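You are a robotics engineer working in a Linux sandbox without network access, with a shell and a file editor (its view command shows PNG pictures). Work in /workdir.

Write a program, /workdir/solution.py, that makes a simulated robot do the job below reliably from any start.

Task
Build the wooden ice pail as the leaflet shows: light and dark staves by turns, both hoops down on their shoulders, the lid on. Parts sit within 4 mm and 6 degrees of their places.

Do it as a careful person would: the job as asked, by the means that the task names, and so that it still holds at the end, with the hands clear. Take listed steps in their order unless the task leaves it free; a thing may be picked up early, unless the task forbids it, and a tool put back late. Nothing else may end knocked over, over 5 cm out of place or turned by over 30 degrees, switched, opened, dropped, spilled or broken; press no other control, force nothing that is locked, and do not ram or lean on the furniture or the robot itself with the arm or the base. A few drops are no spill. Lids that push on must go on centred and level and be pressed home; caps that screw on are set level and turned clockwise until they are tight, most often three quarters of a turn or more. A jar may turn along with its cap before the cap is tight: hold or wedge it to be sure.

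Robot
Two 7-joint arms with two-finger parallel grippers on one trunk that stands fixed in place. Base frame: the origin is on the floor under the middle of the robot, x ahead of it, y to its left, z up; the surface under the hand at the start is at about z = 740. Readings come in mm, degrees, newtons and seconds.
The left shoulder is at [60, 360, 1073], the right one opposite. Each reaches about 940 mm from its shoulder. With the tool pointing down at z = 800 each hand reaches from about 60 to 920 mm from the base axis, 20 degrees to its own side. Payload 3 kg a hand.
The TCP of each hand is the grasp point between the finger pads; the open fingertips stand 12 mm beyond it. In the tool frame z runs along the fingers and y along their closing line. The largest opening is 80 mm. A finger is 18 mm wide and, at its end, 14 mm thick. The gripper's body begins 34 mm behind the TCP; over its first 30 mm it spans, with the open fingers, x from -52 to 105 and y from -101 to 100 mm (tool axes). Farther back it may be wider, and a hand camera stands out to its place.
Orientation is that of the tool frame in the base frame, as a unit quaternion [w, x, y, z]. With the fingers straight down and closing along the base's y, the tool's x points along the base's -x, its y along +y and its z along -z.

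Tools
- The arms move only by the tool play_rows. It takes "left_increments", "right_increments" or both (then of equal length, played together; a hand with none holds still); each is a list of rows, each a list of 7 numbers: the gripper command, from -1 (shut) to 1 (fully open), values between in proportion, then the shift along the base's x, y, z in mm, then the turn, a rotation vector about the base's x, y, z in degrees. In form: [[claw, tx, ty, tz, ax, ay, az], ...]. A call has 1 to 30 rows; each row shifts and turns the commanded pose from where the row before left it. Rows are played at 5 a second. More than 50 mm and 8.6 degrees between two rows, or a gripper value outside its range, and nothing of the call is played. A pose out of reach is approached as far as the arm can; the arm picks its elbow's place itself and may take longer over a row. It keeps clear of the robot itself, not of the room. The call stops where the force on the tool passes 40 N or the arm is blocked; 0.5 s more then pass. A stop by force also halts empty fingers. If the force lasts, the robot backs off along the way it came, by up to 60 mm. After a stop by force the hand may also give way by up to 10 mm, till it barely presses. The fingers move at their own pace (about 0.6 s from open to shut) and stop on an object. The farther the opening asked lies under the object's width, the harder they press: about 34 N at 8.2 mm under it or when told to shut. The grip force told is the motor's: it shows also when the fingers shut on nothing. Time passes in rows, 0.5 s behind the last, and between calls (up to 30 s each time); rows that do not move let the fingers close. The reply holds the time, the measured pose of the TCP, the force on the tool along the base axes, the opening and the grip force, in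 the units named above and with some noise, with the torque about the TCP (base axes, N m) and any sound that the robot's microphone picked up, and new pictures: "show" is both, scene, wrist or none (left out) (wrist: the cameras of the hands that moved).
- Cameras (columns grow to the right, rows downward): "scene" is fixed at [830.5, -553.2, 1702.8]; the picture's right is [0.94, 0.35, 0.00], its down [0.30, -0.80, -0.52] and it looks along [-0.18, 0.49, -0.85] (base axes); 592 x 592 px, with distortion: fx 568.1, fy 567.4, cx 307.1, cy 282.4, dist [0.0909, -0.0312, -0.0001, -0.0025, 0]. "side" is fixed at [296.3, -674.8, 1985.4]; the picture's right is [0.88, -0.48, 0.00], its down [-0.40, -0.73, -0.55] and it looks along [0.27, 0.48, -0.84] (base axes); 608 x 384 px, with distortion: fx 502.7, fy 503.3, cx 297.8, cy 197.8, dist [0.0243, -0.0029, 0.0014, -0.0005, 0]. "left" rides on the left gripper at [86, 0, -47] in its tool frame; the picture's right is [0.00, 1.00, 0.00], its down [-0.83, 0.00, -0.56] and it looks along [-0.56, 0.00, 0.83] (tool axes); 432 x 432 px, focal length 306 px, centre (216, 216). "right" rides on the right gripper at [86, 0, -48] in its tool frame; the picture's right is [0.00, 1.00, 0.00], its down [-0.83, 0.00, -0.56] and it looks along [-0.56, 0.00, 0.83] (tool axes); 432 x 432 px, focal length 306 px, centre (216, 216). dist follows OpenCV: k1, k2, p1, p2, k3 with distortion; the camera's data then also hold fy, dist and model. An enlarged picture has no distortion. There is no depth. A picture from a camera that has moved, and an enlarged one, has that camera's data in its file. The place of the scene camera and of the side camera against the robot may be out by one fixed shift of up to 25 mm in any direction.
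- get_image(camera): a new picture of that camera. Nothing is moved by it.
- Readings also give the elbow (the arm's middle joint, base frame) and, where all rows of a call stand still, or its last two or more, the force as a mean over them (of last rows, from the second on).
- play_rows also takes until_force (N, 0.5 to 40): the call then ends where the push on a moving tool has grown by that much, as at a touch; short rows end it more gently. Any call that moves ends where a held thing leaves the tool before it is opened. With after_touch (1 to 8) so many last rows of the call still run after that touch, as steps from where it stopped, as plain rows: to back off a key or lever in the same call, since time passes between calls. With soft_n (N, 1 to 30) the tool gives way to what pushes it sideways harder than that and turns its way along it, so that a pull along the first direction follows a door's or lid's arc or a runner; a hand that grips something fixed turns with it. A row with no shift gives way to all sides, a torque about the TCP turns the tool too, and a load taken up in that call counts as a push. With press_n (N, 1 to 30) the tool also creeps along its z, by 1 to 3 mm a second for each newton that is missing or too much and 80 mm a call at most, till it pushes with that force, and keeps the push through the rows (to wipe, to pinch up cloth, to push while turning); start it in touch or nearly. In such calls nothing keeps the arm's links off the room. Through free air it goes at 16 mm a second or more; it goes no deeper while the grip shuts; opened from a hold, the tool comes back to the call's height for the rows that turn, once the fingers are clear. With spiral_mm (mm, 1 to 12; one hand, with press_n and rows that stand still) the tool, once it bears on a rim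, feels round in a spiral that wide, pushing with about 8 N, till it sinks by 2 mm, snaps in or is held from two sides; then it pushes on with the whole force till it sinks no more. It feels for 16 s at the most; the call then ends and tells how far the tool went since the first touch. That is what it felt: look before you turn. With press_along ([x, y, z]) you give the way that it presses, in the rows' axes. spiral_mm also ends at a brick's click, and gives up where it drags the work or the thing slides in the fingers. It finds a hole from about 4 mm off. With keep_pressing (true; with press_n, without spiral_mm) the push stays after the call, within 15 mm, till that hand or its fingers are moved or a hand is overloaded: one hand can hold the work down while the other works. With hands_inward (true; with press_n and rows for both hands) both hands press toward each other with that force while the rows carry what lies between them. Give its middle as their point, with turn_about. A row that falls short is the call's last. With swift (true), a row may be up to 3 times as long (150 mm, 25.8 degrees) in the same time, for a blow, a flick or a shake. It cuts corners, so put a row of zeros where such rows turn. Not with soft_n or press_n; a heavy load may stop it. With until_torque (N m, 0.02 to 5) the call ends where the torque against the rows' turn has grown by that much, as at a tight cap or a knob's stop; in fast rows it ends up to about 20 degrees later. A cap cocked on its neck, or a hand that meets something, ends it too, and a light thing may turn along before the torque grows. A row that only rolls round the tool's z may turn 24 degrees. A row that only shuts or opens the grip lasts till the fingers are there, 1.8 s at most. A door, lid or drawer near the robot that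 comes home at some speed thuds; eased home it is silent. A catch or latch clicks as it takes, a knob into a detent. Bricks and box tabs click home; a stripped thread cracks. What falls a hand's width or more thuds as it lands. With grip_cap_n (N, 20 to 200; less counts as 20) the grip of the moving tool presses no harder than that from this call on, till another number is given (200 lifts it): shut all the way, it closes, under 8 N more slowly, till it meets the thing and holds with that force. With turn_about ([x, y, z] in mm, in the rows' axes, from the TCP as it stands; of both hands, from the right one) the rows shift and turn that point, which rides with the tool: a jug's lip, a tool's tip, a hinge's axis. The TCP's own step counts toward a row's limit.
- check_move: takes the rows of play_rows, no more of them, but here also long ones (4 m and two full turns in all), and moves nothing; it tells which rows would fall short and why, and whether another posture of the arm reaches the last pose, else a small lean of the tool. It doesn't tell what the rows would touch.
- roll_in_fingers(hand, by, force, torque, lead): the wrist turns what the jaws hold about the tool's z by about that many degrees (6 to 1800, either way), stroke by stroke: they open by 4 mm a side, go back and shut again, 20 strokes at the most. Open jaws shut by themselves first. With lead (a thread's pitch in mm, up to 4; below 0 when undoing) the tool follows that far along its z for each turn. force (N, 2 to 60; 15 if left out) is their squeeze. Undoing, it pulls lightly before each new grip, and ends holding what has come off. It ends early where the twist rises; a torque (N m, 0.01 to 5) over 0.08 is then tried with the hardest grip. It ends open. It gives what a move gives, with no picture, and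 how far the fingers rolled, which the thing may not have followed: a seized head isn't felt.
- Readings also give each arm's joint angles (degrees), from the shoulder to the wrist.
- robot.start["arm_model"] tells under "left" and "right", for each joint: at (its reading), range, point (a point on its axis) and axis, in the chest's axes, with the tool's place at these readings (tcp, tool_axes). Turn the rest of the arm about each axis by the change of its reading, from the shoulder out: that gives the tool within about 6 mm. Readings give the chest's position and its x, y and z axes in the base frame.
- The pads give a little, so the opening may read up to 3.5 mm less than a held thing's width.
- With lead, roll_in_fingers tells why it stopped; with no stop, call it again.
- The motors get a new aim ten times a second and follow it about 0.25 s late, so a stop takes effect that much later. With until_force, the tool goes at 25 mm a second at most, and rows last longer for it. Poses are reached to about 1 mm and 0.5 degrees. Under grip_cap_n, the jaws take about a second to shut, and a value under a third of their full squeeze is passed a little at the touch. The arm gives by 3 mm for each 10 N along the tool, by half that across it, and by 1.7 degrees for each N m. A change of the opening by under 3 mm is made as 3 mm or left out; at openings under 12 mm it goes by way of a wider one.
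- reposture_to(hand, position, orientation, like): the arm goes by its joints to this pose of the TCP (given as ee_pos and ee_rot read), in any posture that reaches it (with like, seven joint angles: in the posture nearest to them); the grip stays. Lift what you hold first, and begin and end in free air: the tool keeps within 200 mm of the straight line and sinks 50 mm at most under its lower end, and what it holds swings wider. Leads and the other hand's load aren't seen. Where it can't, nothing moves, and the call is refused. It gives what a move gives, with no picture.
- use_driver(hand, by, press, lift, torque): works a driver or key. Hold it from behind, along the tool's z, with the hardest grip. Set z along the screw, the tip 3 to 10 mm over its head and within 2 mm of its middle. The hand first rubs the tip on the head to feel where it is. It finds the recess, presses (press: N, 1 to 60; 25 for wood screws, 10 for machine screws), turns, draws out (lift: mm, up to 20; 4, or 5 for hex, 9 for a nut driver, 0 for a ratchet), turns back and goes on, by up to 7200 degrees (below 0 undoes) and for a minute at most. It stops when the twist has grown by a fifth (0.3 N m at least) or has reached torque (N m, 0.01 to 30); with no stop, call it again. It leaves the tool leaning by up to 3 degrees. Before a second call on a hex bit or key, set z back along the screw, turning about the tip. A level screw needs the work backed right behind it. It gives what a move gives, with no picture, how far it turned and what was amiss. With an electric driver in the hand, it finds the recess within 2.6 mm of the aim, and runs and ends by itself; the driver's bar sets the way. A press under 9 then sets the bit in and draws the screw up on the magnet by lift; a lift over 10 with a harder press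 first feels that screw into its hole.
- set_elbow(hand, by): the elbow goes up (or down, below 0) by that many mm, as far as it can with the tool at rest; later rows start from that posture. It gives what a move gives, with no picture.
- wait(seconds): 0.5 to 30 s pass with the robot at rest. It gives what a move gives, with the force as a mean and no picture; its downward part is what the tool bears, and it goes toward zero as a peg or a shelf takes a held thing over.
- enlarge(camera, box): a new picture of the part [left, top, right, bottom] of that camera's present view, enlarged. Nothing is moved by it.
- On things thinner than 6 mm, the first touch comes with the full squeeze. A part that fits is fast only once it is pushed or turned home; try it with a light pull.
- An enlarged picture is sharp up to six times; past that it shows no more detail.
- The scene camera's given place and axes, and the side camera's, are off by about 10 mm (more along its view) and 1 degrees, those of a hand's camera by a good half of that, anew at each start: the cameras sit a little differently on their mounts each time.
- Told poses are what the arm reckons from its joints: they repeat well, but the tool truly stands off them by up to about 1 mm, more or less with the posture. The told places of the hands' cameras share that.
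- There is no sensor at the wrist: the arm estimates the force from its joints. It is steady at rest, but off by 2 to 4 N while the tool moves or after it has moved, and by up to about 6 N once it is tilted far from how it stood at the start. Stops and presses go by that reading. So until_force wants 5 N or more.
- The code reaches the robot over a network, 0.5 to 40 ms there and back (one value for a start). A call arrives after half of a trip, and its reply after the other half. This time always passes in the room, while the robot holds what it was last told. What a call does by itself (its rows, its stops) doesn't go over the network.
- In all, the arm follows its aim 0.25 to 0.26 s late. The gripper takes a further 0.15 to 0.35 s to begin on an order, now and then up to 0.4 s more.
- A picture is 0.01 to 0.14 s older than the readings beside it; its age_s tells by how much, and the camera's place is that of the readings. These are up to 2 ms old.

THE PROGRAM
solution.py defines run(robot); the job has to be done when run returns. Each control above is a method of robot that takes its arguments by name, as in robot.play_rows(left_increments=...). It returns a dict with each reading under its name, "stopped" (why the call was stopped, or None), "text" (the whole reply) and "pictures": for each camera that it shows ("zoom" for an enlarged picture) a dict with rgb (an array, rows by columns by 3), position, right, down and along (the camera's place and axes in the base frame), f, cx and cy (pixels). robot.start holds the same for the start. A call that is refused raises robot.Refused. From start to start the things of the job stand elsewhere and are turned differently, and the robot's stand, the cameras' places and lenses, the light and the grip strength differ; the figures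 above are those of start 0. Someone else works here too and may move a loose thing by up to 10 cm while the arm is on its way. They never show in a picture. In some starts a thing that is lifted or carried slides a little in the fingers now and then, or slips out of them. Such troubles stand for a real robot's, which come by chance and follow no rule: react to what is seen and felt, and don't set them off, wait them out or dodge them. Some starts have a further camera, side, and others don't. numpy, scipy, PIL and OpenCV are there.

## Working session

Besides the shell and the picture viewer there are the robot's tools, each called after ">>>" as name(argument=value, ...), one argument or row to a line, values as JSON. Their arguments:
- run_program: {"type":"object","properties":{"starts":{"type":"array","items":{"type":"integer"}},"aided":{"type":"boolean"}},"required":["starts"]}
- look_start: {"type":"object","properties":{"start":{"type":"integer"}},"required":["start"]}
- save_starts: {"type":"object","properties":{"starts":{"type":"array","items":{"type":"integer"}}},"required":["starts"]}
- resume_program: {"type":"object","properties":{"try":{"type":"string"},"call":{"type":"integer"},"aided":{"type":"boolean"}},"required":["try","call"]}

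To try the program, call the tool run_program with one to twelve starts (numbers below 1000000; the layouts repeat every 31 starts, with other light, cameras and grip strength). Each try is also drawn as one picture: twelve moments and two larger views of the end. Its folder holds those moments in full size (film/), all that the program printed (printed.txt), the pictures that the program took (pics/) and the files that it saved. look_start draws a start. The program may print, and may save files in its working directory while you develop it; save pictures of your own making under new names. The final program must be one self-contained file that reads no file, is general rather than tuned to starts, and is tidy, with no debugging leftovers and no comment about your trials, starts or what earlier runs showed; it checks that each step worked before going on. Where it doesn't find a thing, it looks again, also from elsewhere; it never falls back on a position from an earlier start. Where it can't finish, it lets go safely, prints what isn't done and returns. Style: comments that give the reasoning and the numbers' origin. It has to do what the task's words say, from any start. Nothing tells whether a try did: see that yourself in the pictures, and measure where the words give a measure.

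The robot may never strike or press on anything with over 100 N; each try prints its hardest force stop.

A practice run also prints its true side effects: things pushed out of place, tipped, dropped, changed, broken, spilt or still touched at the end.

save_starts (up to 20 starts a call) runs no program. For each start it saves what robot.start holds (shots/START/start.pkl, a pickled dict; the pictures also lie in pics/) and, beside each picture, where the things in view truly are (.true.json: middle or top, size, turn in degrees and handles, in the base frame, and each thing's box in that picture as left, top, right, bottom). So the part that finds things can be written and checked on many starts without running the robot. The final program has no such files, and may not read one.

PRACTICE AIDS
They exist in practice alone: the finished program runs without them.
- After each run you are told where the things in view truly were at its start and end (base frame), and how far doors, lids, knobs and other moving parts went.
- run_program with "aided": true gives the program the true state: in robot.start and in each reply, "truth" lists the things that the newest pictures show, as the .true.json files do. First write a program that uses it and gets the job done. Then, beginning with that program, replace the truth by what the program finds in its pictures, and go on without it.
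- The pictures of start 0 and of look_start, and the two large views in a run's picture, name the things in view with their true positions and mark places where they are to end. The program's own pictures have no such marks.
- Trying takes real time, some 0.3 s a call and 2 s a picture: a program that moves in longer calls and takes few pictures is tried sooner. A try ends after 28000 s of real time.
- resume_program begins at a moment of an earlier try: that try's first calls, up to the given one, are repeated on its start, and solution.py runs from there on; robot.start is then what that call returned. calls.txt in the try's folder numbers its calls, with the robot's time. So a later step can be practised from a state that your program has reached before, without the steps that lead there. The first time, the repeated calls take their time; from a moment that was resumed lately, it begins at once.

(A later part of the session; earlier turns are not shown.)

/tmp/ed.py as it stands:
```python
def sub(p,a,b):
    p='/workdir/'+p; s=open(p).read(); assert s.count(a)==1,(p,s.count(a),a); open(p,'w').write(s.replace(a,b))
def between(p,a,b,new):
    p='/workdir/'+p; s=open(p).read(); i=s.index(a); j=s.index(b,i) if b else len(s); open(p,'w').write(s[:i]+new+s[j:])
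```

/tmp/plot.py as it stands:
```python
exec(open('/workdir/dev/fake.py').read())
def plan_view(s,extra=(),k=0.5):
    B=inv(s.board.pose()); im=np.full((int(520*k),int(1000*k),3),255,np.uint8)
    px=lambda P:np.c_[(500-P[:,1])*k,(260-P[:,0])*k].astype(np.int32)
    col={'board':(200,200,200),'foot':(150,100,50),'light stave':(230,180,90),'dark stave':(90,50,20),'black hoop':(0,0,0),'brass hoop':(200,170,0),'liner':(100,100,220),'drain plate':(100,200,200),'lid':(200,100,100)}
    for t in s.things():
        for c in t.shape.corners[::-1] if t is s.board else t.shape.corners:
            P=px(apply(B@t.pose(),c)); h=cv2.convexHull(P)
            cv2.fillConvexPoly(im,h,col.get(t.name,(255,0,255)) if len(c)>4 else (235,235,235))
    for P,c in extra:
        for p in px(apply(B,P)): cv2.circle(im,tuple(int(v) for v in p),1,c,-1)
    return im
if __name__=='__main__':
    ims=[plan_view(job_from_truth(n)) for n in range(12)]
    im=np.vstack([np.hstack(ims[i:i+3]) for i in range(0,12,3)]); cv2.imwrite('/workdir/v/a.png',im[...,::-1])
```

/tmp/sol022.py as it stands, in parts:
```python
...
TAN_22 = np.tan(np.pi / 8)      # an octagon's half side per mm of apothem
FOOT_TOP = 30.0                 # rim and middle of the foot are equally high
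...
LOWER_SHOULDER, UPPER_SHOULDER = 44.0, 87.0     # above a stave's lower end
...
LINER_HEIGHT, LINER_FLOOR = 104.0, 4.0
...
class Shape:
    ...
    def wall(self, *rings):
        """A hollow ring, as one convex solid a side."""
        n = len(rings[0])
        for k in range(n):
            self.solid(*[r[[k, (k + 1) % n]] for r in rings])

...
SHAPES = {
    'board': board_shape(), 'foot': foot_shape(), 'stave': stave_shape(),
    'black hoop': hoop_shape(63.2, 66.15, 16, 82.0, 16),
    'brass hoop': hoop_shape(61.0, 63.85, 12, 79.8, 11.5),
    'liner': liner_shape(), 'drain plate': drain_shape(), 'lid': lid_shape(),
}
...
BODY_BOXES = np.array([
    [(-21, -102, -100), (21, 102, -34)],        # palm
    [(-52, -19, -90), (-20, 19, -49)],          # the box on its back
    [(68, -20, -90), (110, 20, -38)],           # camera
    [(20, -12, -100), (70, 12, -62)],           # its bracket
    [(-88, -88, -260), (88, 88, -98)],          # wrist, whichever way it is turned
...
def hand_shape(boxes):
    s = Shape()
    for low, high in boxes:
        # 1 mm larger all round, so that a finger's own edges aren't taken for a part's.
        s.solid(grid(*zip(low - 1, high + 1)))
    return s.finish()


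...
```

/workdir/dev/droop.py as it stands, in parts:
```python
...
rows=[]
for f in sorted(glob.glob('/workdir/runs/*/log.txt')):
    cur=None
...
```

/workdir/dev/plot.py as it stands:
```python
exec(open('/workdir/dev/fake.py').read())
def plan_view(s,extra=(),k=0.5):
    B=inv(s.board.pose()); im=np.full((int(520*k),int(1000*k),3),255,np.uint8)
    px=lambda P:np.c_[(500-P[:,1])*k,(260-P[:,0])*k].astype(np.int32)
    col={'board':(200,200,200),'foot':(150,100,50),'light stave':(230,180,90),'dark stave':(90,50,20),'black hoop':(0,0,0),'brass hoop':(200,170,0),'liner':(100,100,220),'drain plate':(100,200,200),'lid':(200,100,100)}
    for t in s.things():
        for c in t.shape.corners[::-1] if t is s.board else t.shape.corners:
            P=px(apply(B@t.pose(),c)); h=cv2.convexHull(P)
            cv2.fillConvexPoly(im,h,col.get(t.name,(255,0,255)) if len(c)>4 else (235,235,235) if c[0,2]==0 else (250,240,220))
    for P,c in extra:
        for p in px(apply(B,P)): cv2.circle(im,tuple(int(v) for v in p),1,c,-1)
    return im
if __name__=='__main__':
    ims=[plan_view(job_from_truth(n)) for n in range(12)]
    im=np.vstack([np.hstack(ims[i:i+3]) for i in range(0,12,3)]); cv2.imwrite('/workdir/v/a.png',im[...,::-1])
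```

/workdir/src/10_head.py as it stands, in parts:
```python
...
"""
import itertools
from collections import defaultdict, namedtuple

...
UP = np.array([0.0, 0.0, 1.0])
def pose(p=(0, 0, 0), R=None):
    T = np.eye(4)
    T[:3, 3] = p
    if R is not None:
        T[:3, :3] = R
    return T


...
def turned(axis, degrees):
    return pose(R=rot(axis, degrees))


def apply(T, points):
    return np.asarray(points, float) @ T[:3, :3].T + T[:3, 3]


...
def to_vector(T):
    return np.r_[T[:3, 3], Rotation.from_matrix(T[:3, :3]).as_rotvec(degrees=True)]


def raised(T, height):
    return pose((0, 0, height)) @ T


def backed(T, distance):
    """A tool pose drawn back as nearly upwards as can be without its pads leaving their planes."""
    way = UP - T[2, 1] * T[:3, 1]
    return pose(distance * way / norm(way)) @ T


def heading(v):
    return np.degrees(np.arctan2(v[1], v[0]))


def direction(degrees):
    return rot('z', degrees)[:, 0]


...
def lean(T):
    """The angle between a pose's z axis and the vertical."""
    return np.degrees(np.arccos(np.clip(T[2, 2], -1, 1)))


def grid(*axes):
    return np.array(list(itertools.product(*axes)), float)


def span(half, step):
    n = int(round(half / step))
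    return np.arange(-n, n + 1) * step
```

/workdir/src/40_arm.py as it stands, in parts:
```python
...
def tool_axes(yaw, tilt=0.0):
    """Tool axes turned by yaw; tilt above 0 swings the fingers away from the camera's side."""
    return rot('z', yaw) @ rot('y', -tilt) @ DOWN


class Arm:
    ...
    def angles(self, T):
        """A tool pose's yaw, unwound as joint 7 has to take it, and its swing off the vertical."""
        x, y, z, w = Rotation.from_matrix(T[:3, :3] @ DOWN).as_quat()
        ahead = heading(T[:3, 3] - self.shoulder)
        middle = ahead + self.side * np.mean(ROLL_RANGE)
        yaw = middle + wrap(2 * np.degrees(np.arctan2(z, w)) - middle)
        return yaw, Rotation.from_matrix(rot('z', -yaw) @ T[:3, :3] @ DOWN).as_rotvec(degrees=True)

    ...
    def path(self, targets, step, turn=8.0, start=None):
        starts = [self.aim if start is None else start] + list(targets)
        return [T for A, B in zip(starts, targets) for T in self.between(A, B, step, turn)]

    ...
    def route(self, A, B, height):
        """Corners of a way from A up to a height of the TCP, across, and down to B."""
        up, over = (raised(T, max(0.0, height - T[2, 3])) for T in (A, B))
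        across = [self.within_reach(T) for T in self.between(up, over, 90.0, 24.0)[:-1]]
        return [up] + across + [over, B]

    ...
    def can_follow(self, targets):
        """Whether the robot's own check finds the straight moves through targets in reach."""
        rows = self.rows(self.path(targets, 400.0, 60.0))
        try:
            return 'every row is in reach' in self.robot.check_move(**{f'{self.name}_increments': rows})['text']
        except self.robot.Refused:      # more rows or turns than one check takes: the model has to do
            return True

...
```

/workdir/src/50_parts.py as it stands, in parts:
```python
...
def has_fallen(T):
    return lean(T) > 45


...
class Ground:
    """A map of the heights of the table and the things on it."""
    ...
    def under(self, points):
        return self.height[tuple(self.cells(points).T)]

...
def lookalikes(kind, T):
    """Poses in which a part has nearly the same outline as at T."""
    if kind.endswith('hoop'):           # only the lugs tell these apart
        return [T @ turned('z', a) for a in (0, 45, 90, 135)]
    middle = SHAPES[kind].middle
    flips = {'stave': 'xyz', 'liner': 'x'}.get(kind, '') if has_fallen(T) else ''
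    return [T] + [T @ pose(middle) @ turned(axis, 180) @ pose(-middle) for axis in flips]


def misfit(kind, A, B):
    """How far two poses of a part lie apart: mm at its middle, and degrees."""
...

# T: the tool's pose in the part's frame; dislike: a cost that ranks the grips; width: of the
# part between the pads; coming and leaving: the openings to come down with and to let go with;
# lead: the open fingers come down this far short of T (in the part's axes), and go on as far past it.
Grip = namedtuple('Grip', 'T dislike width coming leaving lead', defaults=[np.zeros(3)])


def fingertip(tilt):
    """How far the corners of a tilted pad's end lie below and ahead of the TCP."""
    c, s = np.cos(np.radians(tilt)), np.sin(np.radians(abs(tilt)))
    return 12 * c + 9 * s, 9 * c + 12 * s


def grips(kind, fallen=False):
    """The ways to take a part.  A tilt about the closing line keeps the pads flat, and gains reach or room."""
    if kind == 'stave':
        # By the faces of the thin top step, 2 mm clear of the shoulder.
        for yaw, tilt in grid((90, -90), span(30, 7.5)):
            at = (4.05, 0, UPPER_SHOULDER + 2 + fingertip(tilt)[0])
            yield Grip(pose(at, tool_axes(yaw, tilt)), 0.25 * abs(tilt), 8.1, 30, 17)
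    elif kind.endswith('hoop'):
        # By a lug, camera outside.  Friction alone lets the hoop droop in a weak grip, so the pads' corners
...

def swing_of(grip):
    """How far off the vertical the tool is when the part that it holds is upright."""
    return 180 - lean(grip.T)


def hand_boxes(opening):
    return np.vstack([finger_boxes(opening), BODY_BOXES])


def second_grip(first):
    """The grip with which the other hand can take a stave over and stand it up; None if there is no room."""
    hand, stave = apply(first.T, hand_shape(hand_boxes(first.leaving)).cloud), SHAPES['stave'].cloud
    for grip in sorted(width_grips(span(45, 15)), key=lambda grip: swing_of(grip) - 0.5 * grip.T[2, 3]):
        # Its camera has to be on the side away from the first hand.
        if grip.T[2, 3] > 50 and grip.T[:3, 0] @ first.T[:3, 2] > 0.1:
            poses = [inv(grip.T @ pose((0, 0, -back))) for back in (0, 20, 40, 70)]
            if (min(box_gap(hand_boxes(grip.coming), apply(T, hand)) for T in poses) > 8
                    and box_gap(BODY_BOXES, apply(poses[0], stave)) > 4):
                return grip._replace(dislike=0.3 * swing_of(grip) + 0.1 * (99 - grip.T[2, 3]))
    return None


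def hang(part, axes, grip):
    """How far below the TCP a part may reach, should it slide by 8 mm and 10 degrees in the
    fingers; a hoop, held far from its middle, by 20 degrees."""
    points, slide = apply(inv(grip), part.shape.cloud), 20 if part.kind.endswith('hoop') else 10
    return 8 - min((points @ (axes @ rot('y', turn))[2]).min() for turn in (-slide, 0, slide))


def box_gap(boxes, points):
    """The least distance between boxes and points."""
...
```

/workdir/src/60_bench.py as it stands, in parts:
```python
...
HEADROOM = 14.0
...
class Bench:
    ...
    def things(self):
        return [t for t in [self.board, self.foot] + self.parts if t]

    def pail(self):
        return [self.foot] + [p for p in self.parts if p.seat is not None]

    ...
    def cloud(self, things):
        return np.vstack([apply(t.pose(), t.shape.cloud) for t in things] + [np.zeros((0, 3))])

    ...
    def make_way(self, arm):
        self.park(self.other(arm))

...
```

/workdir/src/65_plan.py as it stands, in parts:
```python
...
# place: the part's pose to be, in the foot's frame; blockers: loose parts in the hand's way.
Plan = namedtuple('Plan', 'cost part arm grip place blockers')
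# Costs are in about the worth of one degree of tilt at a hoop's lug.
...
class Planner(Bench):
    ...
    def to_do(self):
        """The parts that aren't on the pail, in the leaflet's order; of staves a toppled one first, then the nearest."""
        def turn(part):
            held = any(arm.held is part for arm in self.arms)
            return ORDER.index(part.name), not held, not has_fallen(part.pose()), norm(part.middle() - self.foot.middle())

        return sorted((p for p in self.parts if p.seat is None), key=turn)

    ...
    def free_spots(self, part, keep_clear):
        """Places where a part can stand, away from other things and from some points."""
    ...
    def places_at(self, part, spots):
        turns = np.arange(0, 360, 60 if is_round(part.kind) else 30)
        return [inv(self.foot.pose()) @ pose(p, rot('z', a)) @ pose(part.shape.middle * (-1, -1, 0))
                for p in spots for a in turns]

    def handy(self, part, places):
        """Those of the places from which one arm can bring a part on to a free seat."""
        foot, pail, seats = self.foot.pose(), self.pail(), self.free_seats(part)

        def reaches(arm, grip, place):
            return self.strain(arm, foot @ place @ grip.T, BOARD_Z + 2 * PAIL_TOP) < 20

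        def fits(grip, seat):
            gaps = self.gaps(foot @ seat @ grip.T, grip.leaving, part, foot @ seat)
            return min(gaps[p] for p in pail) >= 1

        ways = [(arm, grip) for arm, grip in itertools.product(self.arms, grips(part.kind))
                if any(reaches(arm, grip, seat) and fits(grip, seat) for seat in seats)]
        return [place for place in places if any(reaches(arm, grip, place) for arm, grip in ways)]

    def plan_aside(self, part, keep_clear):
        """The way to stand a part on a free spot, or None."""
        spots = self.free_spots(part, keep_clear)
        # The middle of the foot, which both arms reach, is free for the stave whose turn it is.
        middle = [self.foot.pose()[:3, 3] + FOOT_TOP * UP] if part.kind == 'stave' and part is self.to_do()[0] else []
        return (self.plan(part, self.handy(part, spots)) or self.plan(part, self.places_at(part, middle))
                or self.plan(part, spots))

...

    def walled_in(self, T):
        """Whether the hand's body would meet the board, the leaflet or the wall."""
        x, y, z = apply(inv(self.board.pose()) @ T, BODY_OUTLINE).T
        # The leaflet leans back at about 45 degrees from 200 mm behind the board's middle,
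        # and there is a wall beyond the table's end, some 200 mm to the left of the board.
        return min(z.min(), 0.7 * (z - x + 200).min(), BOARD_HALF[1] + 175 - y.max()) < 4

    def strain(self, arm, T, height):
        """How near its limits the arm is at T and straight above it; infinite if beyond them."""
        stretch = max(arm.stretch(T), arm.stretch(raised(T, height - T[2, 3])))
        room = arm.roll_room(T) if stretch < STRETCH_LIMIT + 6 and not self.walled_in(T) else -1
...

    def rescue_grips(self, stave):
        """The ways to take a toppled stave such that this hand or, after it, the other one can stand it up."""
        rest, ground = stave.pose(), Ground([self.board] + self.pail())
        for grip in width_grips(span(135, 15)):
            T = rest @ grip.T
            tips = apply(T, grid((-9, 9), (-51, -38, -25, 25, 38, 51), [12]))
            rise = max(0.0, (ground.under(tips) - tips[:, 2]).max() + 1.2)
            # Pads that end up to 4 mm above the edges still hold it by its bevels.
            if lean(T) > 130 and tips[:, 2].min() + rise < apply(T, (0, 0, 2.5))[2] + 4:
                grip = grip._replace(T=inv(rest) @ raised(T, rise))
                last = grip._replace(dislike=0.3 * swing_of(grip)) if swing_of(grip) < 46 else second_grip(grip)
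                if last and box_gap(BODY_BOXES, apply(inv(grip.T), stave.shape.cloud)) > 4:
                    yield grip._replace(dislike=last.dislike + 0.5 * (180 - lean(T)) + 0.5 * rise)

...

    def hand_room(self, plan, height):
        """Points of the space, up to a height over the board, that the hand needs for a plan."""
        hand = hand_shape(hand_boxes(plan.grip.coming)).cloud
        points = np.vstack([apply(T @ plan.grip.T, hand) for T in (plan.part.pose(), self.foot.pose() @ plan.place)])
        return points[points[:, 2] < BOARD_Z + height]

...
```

View /workdir/v/a.png

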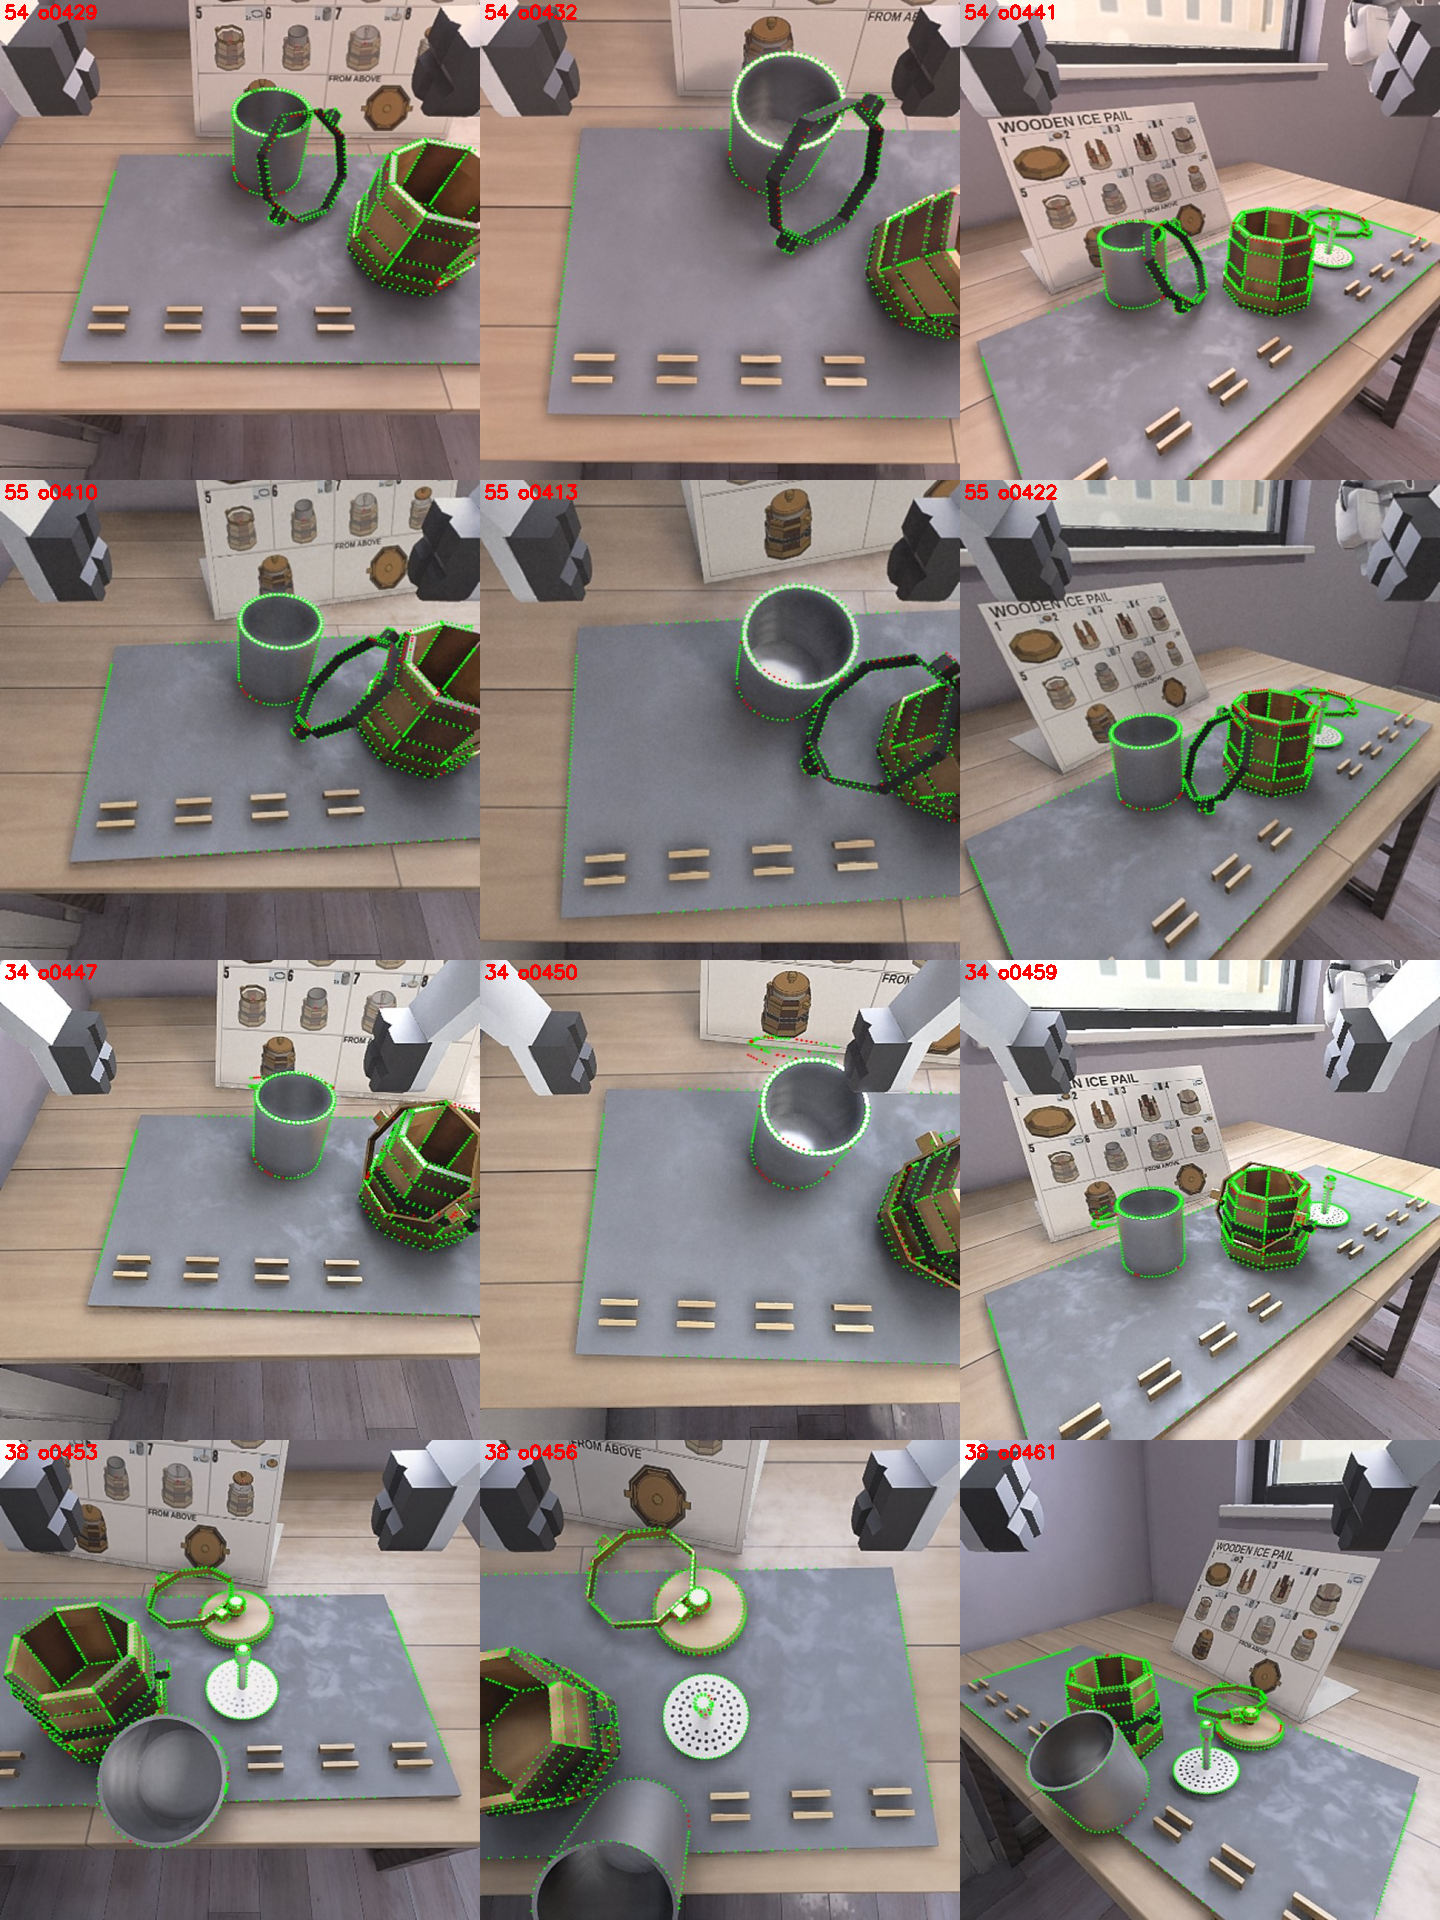

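```bash
cd /workdir && cat dev/t11.py dev/t4.py
```

```text
exec(open('/workdir/dev/t9.py').read().split("if __name__=='__main__':\n    cs=falls")[0])
OUT=[]
def _take(s,pl):
    a=pl.arm; a.at=a.aim=pl.part.pose()@pl.grip.T; s.have(a,pl.part,pl.grip,a.aim); OUT.append('%s:%s%.0f'%(pl.part.name[:2],a.name[0],pl.cost)); return True
def _lift(s,a): a.at=a.aim=s.clear(a,a.aim)
def _down(s,a,place):
    p=a.held; p.put(s.foot.pose()@place,LOOSE); a.held=None; OUT.append('<%.0f %.0f%s>'%(*p.middle()[:2],' MID' if p.pose()[2,3]>BOARD_Z+25 else ''))
    a.at=a.aim=pose((500,-330*a.side,1090),tool_axes(40*a.side,28))
def _over(s,a):
    st,t,g=a.held,s.other(a),second_grip(a.grip); half=lean(inv(g.T)@a.grip.T)/2
    t.at=t.aim=pose((s.board.middle()[0]-110,0,960),tool_axes(90*t.side,half)); st.put(inv(g.T),PADS,t.node); t.held,t.grip,a.held=st,g,None; OUT.append('over'); return t
def _add(s,pl):
    pl.part.put(pl.place,SEATED,s.foot.node); pl.part.seat=pl.place; OUT.append('+%s%s%.0f'%(pl.part.name[:2],pl.arm.name[0].upper(),pl.cost))
def _draw(s,st,way):
    if not s.plan(st,[st.seat]): raise Setback('no hold')
    s.foot.put(way[-1],STANDING); s.drawn=True; OUT.append('draw')
Job.take,Job.lift,Job.set_down,Job.hand_over,Job.add,Job.draw_pail=_take,_lift,_down,_over,_add,_draw
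def go(s,until=lambda:False):
    OUT.clear(); n=0; few=99
    try:
        while s.to_do() and not until():
            if len(s.to_do())<few: few,n=len(s.to_do()),0
            n+=1
            if n>8: raise Setback('no headway')
            s.advance(s.to_do()[0])
    except Setback as e: OUT.append('FAIL '+str(e))
    return ' '.join(OUT)
if __name__=='__main__':
    cs=falls()
    for i in [int(a) for a in sys.argv[2:]] or range(int(sys.argv[1]),len(cs),2):
        s,p=job_of_fall(cs[i]); t=time.time()
        print(i,go(s,lambda:p.seat is not None),'%.0fs'%(time.time()-t),flush=True)
exec(open('/workdir/dev/t11.py').read().split("if __name__=='__main__':\n    cs=falls()\n    for i in [int")[0])
def sim(n,seed=None):
    s=job_from_truth(n); out=[]
    if seed is not None:
        rng=np.random.default_rng(seed); p=rng.choice([s.foot]+s.parts[8:])
        for _ in range(200):
            d=rng.uniform(50,100)*direction(rng.uniform(0,360)); T=pose(d)@p.pose()@turned('z',rng.uniform(-10,10))
            c=apply(T,p.shape.cloud)[::7]; o=s.cloud([t for t in s.things() if t is not p])[::3]
            if abs(apply(inv(s.board.pose()),T[:3,3])[:2]/(BOARD_HALF-35)).max()<1 and T[0,3]<900 and min(norm(o[:,:2]-q[:2],axis=1).min() for q in c)>8: p.put(T,LOOSE); out.append(f'[{p.name} {d[:2].round()}]'); break
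    return out+[go(s)]
if __name__=='__main__':
    for n in range(int(sys.argv[1]),31,2): print(n,*sim(n,None if len(sys.argv)<3 else n+100*int(sys.argv[2])),flush=True)
```

```bash
cd /workdir && grep -H "again liner\|again drain\|again lid" runs/*/log.txt | sed -E 's/\s+/ /g; s/runs\///; s/\/log.txt//' | awk '!seen[$1 $6 $7 $(NF-9)]++' | cut -c1-130 | head -30; grep -n "backed(" src/*.py; sed -n 1,40p dev/t9.py
```

```text
021_start11:[ 581 t1013.2] again drain plate found [553.42 -68.17 789.33] lean 11 xz 0.19 [0.84, 0.5, 0.47, 0.45, 0.43, 0.41]
022_start36:[ 573 t 892.9] again lid found [ 800.54 -283.73 770.17] lean 0 xz 0.01 [0.76, 0.64, 0.52, 0.45, 0.4, 0.38]
022_start46:[ 505 t 763.6] again liner found [747.81 148.79 801.04] lean 0 xz 0.00 [0.74, 0.74, 0.74, 0.74, 0.73, 0.64]
022_start60:[ 449 t 661.7] again liner found [759.07 178.83 800.27] lean 1 xz 0.02 [0.65, 0.61, 0.57, 0.57, 0.57, 0.56]
025_start31:[ 654 t1086.1] again liner found [775.74 140.29 801.3 ] lean 1 xz 0.01 [0.83, 0.82, 0.82, 0.82, 0.82, 0.81]
025_start31:[ 734 t1226.7] again drain plate found [720.51 -59.57 926.98] lean 0 xz -0.00 [0.75, 0.73, 0.73, 0.48, 0.48, 0.46]
025_start31:[ 810 t1365.2] again lid found [ 805.52 -160.21 770.43] lean 0 xz 0.00 [0.87, 0.87, 0.64, 0.52, 0.5, 0.46]
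025_start32:[ 492 t 777.2] again liner found [623.37 504.67 798.85] lean 5 xz -0.00 [0.66, 0.64, 0.64, 0.63, 0.6, 0.6]
025_start32:[ 747 t1235.4] again drain plate found [719.06 -90.34 793.65] lean 0 xz 0.00 [0.69, 0.68, 0.45, 0.37, 0.37, 0.35]
025_start32:[ 822 t1378.3] again lid found [841.12 -84.77 769.96] lean 1 xz -0.01 [0.74, 0.74, 0.6, 0.5, 0.46, 0.46]
025_start38:[ 386 t 586.5] again liner found [ 582.36 -174.05 809.84] lean 159 xz 0.35 [0.79, 0.78, 0.78, 0.78, 0.77, 0.77]
025_start39:[ 494 t 766.3] again liner found [858.9 139.25 797.13] lean 177 xz 0.04 [0.64, 0.6, 0.6, 0.6, 0.6, 0.6]
025_start48:[ 483 t 756.1] again liner found [824.29 78.55 801.09] lean 1 xz 0.01 [0.64, 0.63, 0.59, 0.59, 0.59, 0.58]
025_start48:[ 605 t 985.6] again drain plate found [ 728.49 -280.07 774.77] lean 117 xz 0.89 [0.73, 0.5, 0.46, 0.46, 0.44, 0.42]
025_start50:[ 598 t 968.5] again liner found [720.85 16.24 800.3 ] lean 0 xz 0.00 [0.7, 0.67, 0.67, 0.67, 0.67, 0.63]
025_start50:[ 677 t1105.8] again drain plate found [ 699.64 -231.6 806.21] lean 37 xz 0.59 [0.67, 0.52, 0.43, 0.36, 0.32, 0.15]
025_start50:[ 757 t1249.8] again lid found [ 826.84 -208.25 769.91] lean 0 xz 0.01 [0.74, 0.59, 0.42, 0.37, 0.35, 0.35]
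025_start61:[ 602 t 960.6] again drain plate found [ 763.57 -140.84 793.56] lean 0 xz -0.00 [0.78, 0.52, 0.41, 0.38, 0.35, 0.33]
025_start61:[ 676 t1094.9] again lid found [ 906.04 -178.56 770.03] lean 1 xz 0.01 [0.77, 0.62, 0.58, 0.45, 0.45, 0.42]
src/10_head.py:67:def backed(T, distance):
src/65_plan.py:97:                gaps[thing] = min(box_gap(hand, apply(inv(backed(T, rise)), points)) for rise in (0, 12, 28, 50, 80))
src/70_job.py:28:        above = self.clear(arm, backed(planned @ grip.T, LOOK_HEIGHT))
src/70_job.py:43:            if not arm.feel(backed(part.pose() @ pose(-grip.lead) @ grip.T, rise), 10, 5.0):
src/70_job.py:49:            arm.put_down(backed(part.pose() @ grip.T, -4), 9)
src/70_job.py:77:        arm.feel(backed(arm.aim, 25), 10, 5.0)
exec(open('/workdir/dev/plot.py').read().split("if __name__=='__main__':\n    ims")[0])
def job_of_fall(c):
    s=Job(Fake()); ts=[Part(n,k,T) for n,k,T,seat in c['things']]
    s.board,s.foot,s.parts=ts[0],ts[1],ts[2:]; s.drawn=c['drawn']
    for t,(n,k,T,seat) in zip(ts,c['things']):
        t.seat=seat
        if seat is not None: t.put(seat,SEATED,s.foot.node)
    for a in s.arms: a.at=a.aim=pose((500,-330*a.side,1090),tool_axes(40*a.side,28))
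    p=ts[c['k']]; p.put(c['T'],ANYHOW); return s,p
def falls(): return pickle.load(open('/workdir/dev/falls0.pkl','rb'))+pickle.load(open('/workdir/dev/falls1.pkl','rb'))
def feas(s,p):
    T=p.pose(); g=Ground([s.board]+s.pail()); out=[]
    loose=[q for q in s.parts if q.seat is None and q is not p]
    for z,thick in ((10,13),(22,13),(34,13),(55,10.5),(66,10.5),(77,10.5),(99,8.1)):
        for th in range(-180,180,15):
            for yaw in (0,180):
                R=rot('y',th)@tool_axes(yaw); G=pose(np.array((thick,0,z))-2.5*R[:,2],R); P=T@G
                if lean(P)<130 or abs(th)<30 or abs(th)>150: continue
                soles=apply(P,grid((-9,9),(-50,-38,-25,25,38,50),[12])); i,j=g.cells(soles).T
                lift=max(0,(g.height[i,j]-soles[:,2]).max()+1.2)
                P=raised(P,lift)
                E=apply(inv(P)@T,(thick,0,z))
                if max(abs(E[0])-9,E[2]-12)>4: continue
                st=min(s.strain(a,P,P[2,3]+150) for a in s.arms)
                if st==np.inf: continue
                gaps=s.gaps(P,72,p,T); bl=[q for q in loose if gaps[q]<3]
                if min(v for t,v in gaps.items() if t not in bl)<1: continue
                out.append((z,90-abs(th),round(180-lean(P)),len(bl),[b.kind for b in bl],np.sign(R[2,0])))
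    return out
if __name__=='__main__':
    cs=falls(); res={}
    for i in range(int(sys.argv[1]),len(cs),2):
        s,p=job_of_fall(cs[i]); res[i]=feas(s,p)
    pickle.dump(res,open(f'/tmp/feas{sys.argv[1]}.pkl','wb'))
```

```bash
cd /workdir && grep -h "took liner" runs/*/log.txt | sed -E 's/.* w ([0-9.]+) f ([0-9.]+).*/\2:\1/' | sort -n | tr '\n' ' '; echo; grep -h "took b[a-z]* hoop" runs/*/log.txt | sed -E 's/.*took (b.)[a-z]* hoop w ([0-9.]+) f ([0-9.]+).*/\1\3:\2/' | sort | tr '\n' ' '; echo; grep -h "left the tool" runs/*/log.txt | grep STOP | sed -E 's/.* w ([0-9.]+).*/\1/' | tr '\n' ' '
```

```text
20.6:4.0 21.0:4.3 21.1:3.1 21.3:3.3 21.3:4.3 22.8:3.5 23.0:3.5 23.0:3.8 23.5:2.6 25.5:4.2 25.6:3.4 26.8:2.3 26.8:3.1 27.0:2.9 27.2:4.0 27.2:4.1 28.8:3.1 30.3:3.9 30.6:3.9 30.9:3.6 31.2:4.2 31.8:4.2 33.5:3.9 33.5:4.0 33.7:3.7 34.3:4.0 34.3:4.2 34.6:4.0 34.7:3.4 36.9:4.0 37.9:2.8 37.9:3.8 38.1:3.2 38.2:3.5 38.2:3.8 44.0:3.5 44.9:2.2 44.9:3.4 
bl20.3:16.0 bl20.4:16.0 bl20.5:15.9 bl20.8:16.0 bl22.5:15.8 bl22.9:15.8 bl22.9:15.8 bl23.0:15.8 bl23.3:15.8 bl25.4:15.9 bl26.0:15.8 bl26.2:15.8 bl26.3:16.0 bl27.0:15.8 bl27.4:15.8 bl27.4:15.8 bl30.3:15.9 bl30.6:16.0 bl31.8:15.9 bl32.1:15.8 bl33.5:15.8 bl33.9:15.8 bl34.0:15.8 bl34.0:15.8 bl34.1:15.8 bl34.3:16.0 bl34.7:15.8 bl36.1:15.8 bl37.7:15.7 bl37.9:15.8 bl38.1:15.8 bl38.3:2.8 bl38.6:15.8 bl42.1:16.0 bl42.1:16.0 bl43.7:15.7 bl44.9:15.8 bl45.1:15.8 bl45.5:2.8 br20.6:16.0 br20.8:15.8 br21.1:16.0 br22.7:15.8 br23.0:15.8 br23.6:15.8 br25.9:15.7 br26.0:15.6 br26.7:15.6 br27.0:15.8 br27.3:15.8 br27.4:15.8 br29.9:15.6 br30.9:15.7 br31.9:15.7 br32.4:15.6 br33.6:15.6 br34.0:15.6 br34.0:15.7 br34.1:15.7 br34.3:15.8 br34.4:15.7 br34.6:15.6 br35.0:15.7 br35.0:15.7 br36.7:15.5 br37.2:15.5 br37.3:15.5 br38.0:15.6 br38.2:15.6 br38.3:15.7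 br38.4:15.6 br42.2:15.6 br43.7:15.7 br45.2:15.5 br45.4:15.5 
0.0 0.0 0.0 0.0 0.0 0.0 0.0 0.0 0.0 0.0 0.0 0.0 0.0 0.0 7.6 0.0 0.0 0.0 0.0 0.0 0.0 0.0 0.0 0.0 
```

```bash
cd /workdir && cat > /tmp/e4.py <<'E'
import sys; sys.path.insert(0,'/tmp')
from ed import *
sub('src/10_head.py', "import itertools\n", "import heapq\nimport itertools\n")
between('src/10_head.py', "def backed(T, distance):", "def heading(v):", """def backed(T, distance, axial=False):
    \"\"\"A tool pose drawn back along its axis, or else as nearly upwards as can be
    without its pads leaving their planes.\"\"\"
    way = -T[:3, 2] if axial else UP - T[2, 1] * T[:3, 1]
    return pose(distance * way / norm(way)) @ T


""")
between('src/50_parts.py', "# T: the tool's pose in the part's frame", "def fingertip(tilt):", """# T: the tool's pose in the part's frame; dislike: a cost that ranks the grips; width: of the
# part between the pads; coming and leaving: the openings to come down with and to let go with;
# lead: the open fingers come down this far short of T (in the part's axes), and go on as far past it;
# axial: whether they have to come along their own axis, since one of them goes inside the part.
Grip = namedtuple('Grip', 'T dislike width coming leaving lead axial', defaults=(np.zeros(3), False))


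""")
between('src/50_parts.py', "def grips(kind, fallen=False):", "def swing_of(grip):", """def liner_grips(tilts):
    \"\"\"By the top 12 mm of its wall: seated, the rim is only 14 mm higher than the staves.\"\"\"
    for side, flip, tilt in grid(np.arange(0, 360, 30), (90, -90), tilts):
        at = 48.5 * direction(side) + (LINER_HEIGHT - 12 + fingertip(tilt)[0]) * UP
        yield Grip(pose(at, tool_axes(side + flip, tilt)), 0.6 * abs(tilt), 4, 26, 14, axial=abs(tilt) > 30)


def grips(kind):
    \"\"\"The ways to hold a part while it is put on the pail.  A tilt about the closing line keeps
    the pads flat, and gains reach or room.\"\"\"
    if kind == 'stave':
        # By the faces of the thin top step, 2 mm clear of the shoulder.
        for yaw, tilt in grid((90, -90), span(30, 7.5)):
            at = (4.05, 0, UPPER_SHOULDER + 2 + fingertip(tilt)[0])
            yield Grip(pose(at, tool_axes(yaw, tilt)), 0.25 * abs(tilt), 8.1, 30, 17)
    elif kind.endswith('hoop'):
        # By a lug, camera outside.  Friction alone lets the hoop droop in a weak grip, so the pads' corners
        # are set against the foot of its wall.  A tilt keeps the palm off the staves, but raises those corners.
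        for yaw, tilt in grid((0, 180), (0, 6, 11, 17, 23)):
            below, ahead = fingertip(tilt)
            at = -(SHAPES[kind].outer + ahead) * direction(yaw) + (below + 0.4) * UP
            yield Grip(pose(at, tool_axes(yaw, tilt)), 1.5 * tilt, 16, 32, 26, 1.2 * direction(yaw) - 0.6 * UP)
    elif kind == 'liner':
        yield from liner_grips(span(24, 12))
    else:
        # By the knob.
        for yaw, tilt in grid(np.arange(0, 360, 20), (0, 10, 20, -10, -20, -30, -40)):
            height, width = (81.0, 16) if kind == 'drain plate' else (max(37.0, 20.5 + fingertip(tilt)[0]), 26)
            yield Grip(pose(height * UP, tool_axes(yaw, tilt)), 0.4 * abs(tilt), width, width + 24, width + 12)


def spare_grips(kind):
    \"\"\"More ways to take a part that lies awkwardly; they only serve to stand it on the board.\"\"\"
    if kind.endswith('hoop'):
        outer = SHAPES[kind].outer
        for yaw, tilt in grid((0, 180), (0, 15, 30, 45)):       # by a lug, camera inside
            below, ahead = fingertip(tilt)
            at = -(outer + 1.2 + ahead) * direction(yaw) + (below + 1.0) * UP
            yield Grip(pose(at, tool_axes(yaw + 180, -tilt)), 25 + 0.4 * tilt, 16, 32, 26)
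        for side, flip, tilt in grid((45, 90, 135, 225, 270, 315), (90, -90), span(45, 15)):     # by the wall
            at = (outer - 1.45) * direction(side) + (fingertip(tilt)[0] + 1.0) * UP
            yield Grip(pose(at, tool_axes(side + flip, tilt)), 20 + 0.4 * abs(tilt), 2.9, 26, 14, axial=True)
    elif kind == 'liner':       # lying down, it takes half of the quarter turn at each end of the way
        yield from liner_grips((-45, -35, 35, 45))


def cross_grips(kind, swings):
    \"\"\"The ways to take a stave across its width, or the drain plate across its post, with the
    tool swung off the part's axis by some angles.\"\"\"
    if kind == 'stave':     # the middles of the pads come to lie on the outer edges of its bevels
        sections = [(thick, z, 2 * (21.18 + thick * TAN_22)) for thick, heights in (
            (13.05, (10, 22, 34)), (10.55, (55, 66, 77)), (8.1, [99])) for z in heights]
    else:
        sections = [(0, 42, 10), (0, 50, 10), (0, 79, 16)]
    for (x, z, width), swing, yaw in itertools.product(sections, swings, (0, 180)):
        yield Grip(pose((x, 0, z), tool_axes(yaw, swing)) @ pose((0, 0, -2.5)), 0.0, width, width + 20, width + 14)


""")
between('src/50_parts.py', "def second_grip(first):", "def hang(part, axes, grip):", """def second_grip(kind, first):
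    \"\"\"The grip with which the other hand can take a part over and stand it up; None if there is no room.\"\"\"
    hand = apply(first.T, hand_shape(hand_boxes(first.leaving)).cloud)
    for grip in sorted(cross_grips(kind, span(45, 15)), key=lambda grip: swing_of(grip) - 0.5 * grip.T[2, 3]):
        # Its camera has to be on the side away from the first hand.
        if grip.T[2, 3] > 54 and grip.T[:3, 0] @ first.T[:3, 2] > 0.1:
            poses = [inv(grip.T @ pose((0, 0, -back))) for back in (0, 20, 40, 70)]
            if (min(box_gap(hand_boxes(grip.coming), apply(T, hand)) for T in poses) > 8
                    and box_gap(BODY_BOXES, apply(poses[0], SHAPES[kind].cloud)) > 4):
                return grip._replace(dislike=0.3 * swing_of(grip) + 0.1 * (99 - grip.T[2, 3]))
    return None


""")
sub('src/50_parts.py', """    middle = SHAPES[kind].middle
    flips = {'stave': 'xyz', 'liner': 'x'}.get(kind, '') if has_fallen(T) else ''
    return [T] + [T @ pose(middle) @ turned(axis, 180) @ pose(-middle) for axis in flips]
""", """    middle = SHAPES[kind].middle
    flips = {'stave': 'xyz', 'liner': 'y'}.get(kind, '') if has_fallen(T) else ''
    poses = [T] + [T @ pose(middle) @ turned(axis, 180) @ pose(-middle) for axis in flips]
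    # From afar the liner's two ends look alike, and a fall of this height doesn't turn it right over.
    return [U for U in poses if kind != 'liner' or lean(U) < 125]
""")
# ---- planner
between('src/65_plan.py', "        def fits(grip, seat):", "        ways = [(arm, grip) for arm", """        def fits(grip, seat):
            gaps = self.gaps(part, foot @ seat, grip, grip.leaving)
            return min(gaps[p] for p in pail) >= 1

""")
between('src/65_plan.py', "    def plan_aside(self, part, keep_clear):", "    def walled_in(self, T):", """    def plan_aside(self, part, keep_clear, blocker_cost=np.inf):
        \"\"\"The way to stand a part on a free spot, or None.\"\"\"
        spots, ways = self.free_spots(part, keep_clear), [*grips(part.kind), *spare_grips(part.kind)]
        # The middle of the foot, which both arms reach, is free for the stave whose turn it is.
        middle = [self.foot.pose()[:3, 3] + FOOT_TOP * UP] if part.kind == 'stave' and part is self.to_do()[0] else []
        plans = (self.plan(part, ways, places, blocker_cost)
                 for places in (self.handy(part, spots), self.places_at(part, middle), spots) if places)
        return next(filter(None, plans), None)

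    def gaps(self, part, rest, grip, opening):
        \"\"\"The hand's clearance from each thing on its way down to a part at a pose, and as it shuts there.\"\"\"
        T = rest @ grip.T
        hand = np.vstack([hand_boxes(opening), [[(-9.5, -opening / 2, -7), (9.5, opening / 2, 12)]]])
        gaps = {part: box_gap(BODY_BOXES, apply(inv(grip.T), part.shape.cloud))}
        for thing in self.things():
            if thing is not part:
                points = self.cloud([thing])
                points = points[norm(points[:, :2] - T[:2, 3], axis=1) < 170 + 1.5 * (180 - lean(T))]
                gaps[thing] = min(box_gap(hand, apply(inv(backed(T, rise, grip.axial)), points))
                                  for rise in (0, 12, 28, 50, 80))
        return gaps

""")
between('src/65_plan.py', "    def rescue_grips(self, stave):", "    def hand_room(self, plan, height):", """    def rescue_grips(self, part):
        \"\"\"The ways to take a toppled part such that this hand or, after it, the other one can stand it up.\"\"\"
        rest, ground = part.pose(), Ground([self.board] + self.pail())
        for grip in cross_grips(part.kind, span(135, 15)):
            T = rest @ grip.T
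            tips = apply(T, grid((-9, 9), span(1, 0.25) * (grip.coming / 2 + 15), [12]))
            rise = max(0.0, (ground.under(tips) - tips[:, 2]).max() + 1.2)
            # Pads that end up to 4 mm above a stave's edges still hold it by its bevels.
            if lean(T) > 130 and tips[:, 2].min() + rise < apply(T, (0, 0, 2.5))[2] + 4:
                grip = grip._replace(T=inv(rest) @ raised(T, rise))
                last = second_grip(part.kind, grip) if swing_of(grip) > 46 else grip._replace(dislike=0.3 * swing_of(grip))
                if last and box_gap(BODY_BOXES, apply(inv(grip.T), part.shape.cloud)) > 4:
                    yield grip._replace(dislike=last.dislike + 0.5 * (180 - lean(T)) + 0.5 * rise)

    def plan(self, part, ways, places, blocker_cost=np.inf):
        \"\"\"Of the grips and places, the pair that leaves the most reach and room; or None.  Each check
        adds to a pair's cost, and is made only when that pair is the cheapest so far.\"\"\"
        rest, foot = part.pose(), self.foot.pose()
        loose = [p for p in self.parts if p.seat is None and p is not part]
        top = self.cloud([t for t in self.things() if t is not part])[:, 2].max() + HEADROOM
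        queue, count = [], itertools.count()

        def defer(cost, check, *arguments):
            if cost < np.inf:
                heapq.heappush(queue, (cost, next(count), check, arguments))

        def crowding(*clearances):
            gaps = {t: min(c[t] for c in clearances) for t in clearances[0]}
            blockers = [p for p in loose if gaps[p] < 3]
            least = min(gap for t, gap in gaps.items() if t not in blockers)
            return (np.inf if least < 1 else 2.0 * max(0.0, 6 - least)) + sum(blocker_cost for _ in blockers), blockers

        def room_to_take(cost, arm, grip, height):
            gaps = self.gaps(part, rest, grip, grip.coming)
            defer(cost + crowding(gaps)[0], reach_to_put, cost, arm, grip, height, gaps)

        def reach_to_put(_, cost, arm, grip, height, gaps):
            for place in places:
                put = foot @ place @ grip.T
                extra = self.strain(arm, put, height) + 0.02 * abs(arm.angles(put)[0] - arm.angles(rest @ grip.T)[0])
                if part.kind == 'black hoop':       # the leaflet has the lugs left and right
                    extra += 15 * abs(place[0, 0])
                defer(_ + extra, room_to_put, cost + extra, arm, grip, height, gaps, place)

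        def room_to_put(_, cost, arm, grip, height, gaps, place):
            extra, blockers = crowding(gaps, self.gaps(part, foot @ place, grip, grip.leaving))
            defer(cost + extra, robot_agrees, Plan(part, arm, grip, place, blockers), height)

        def robot_agrees(_, plan, height):
            arm, pick, put = plan.arm, rest @ plan.grip.T, foot @ plan.place @ plan.grip.T
            self.make_way(arm)
            return arm.can_follow(arm.route(arm.aim, pick, height) + arm.route(pick, put, height)) and plan

        held = [(arm, arm.grip._replace(T=inv(part.node.T))) for arm in self.arms if arm.held is part]
        for arm, grip in held or itertools.product(self.arms, ways):
            pick, height = rest @ grip.T, top + hang(part, grip.T[:3, :3], grip.T)
            cost = grip.dislike + (self.strain(arm, pick, height) if lean(pick) > 100 else np.inf)
            cost += 0.1 * max(0.0, arm.side * (rest[1, 3] - foot[1, 3]))        # into the other arm's half
            # What has failed twice is tried another way, if there is one.
            cost += 10 * sum(norm(to_vector(inv(pick) @ T)) < 10 for T in part.tried[1:])
            defer(cost, room_to_take, arm, grip, height)
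        while queue:
            cost, _, check, arguments = heapq.heappop(queue)
            plan = check(cost, *arguments)
            if plan:
                return plan
        return None

""")
sub('src/65_plan.py', "Plan = namedtuple('Plan', 'cost part arm grip place blockers')", "Plan = namedtuple('Plan', 'part arm grip place blockers')")
E
python /tmp/e4.py
```

```text
(no output)
```

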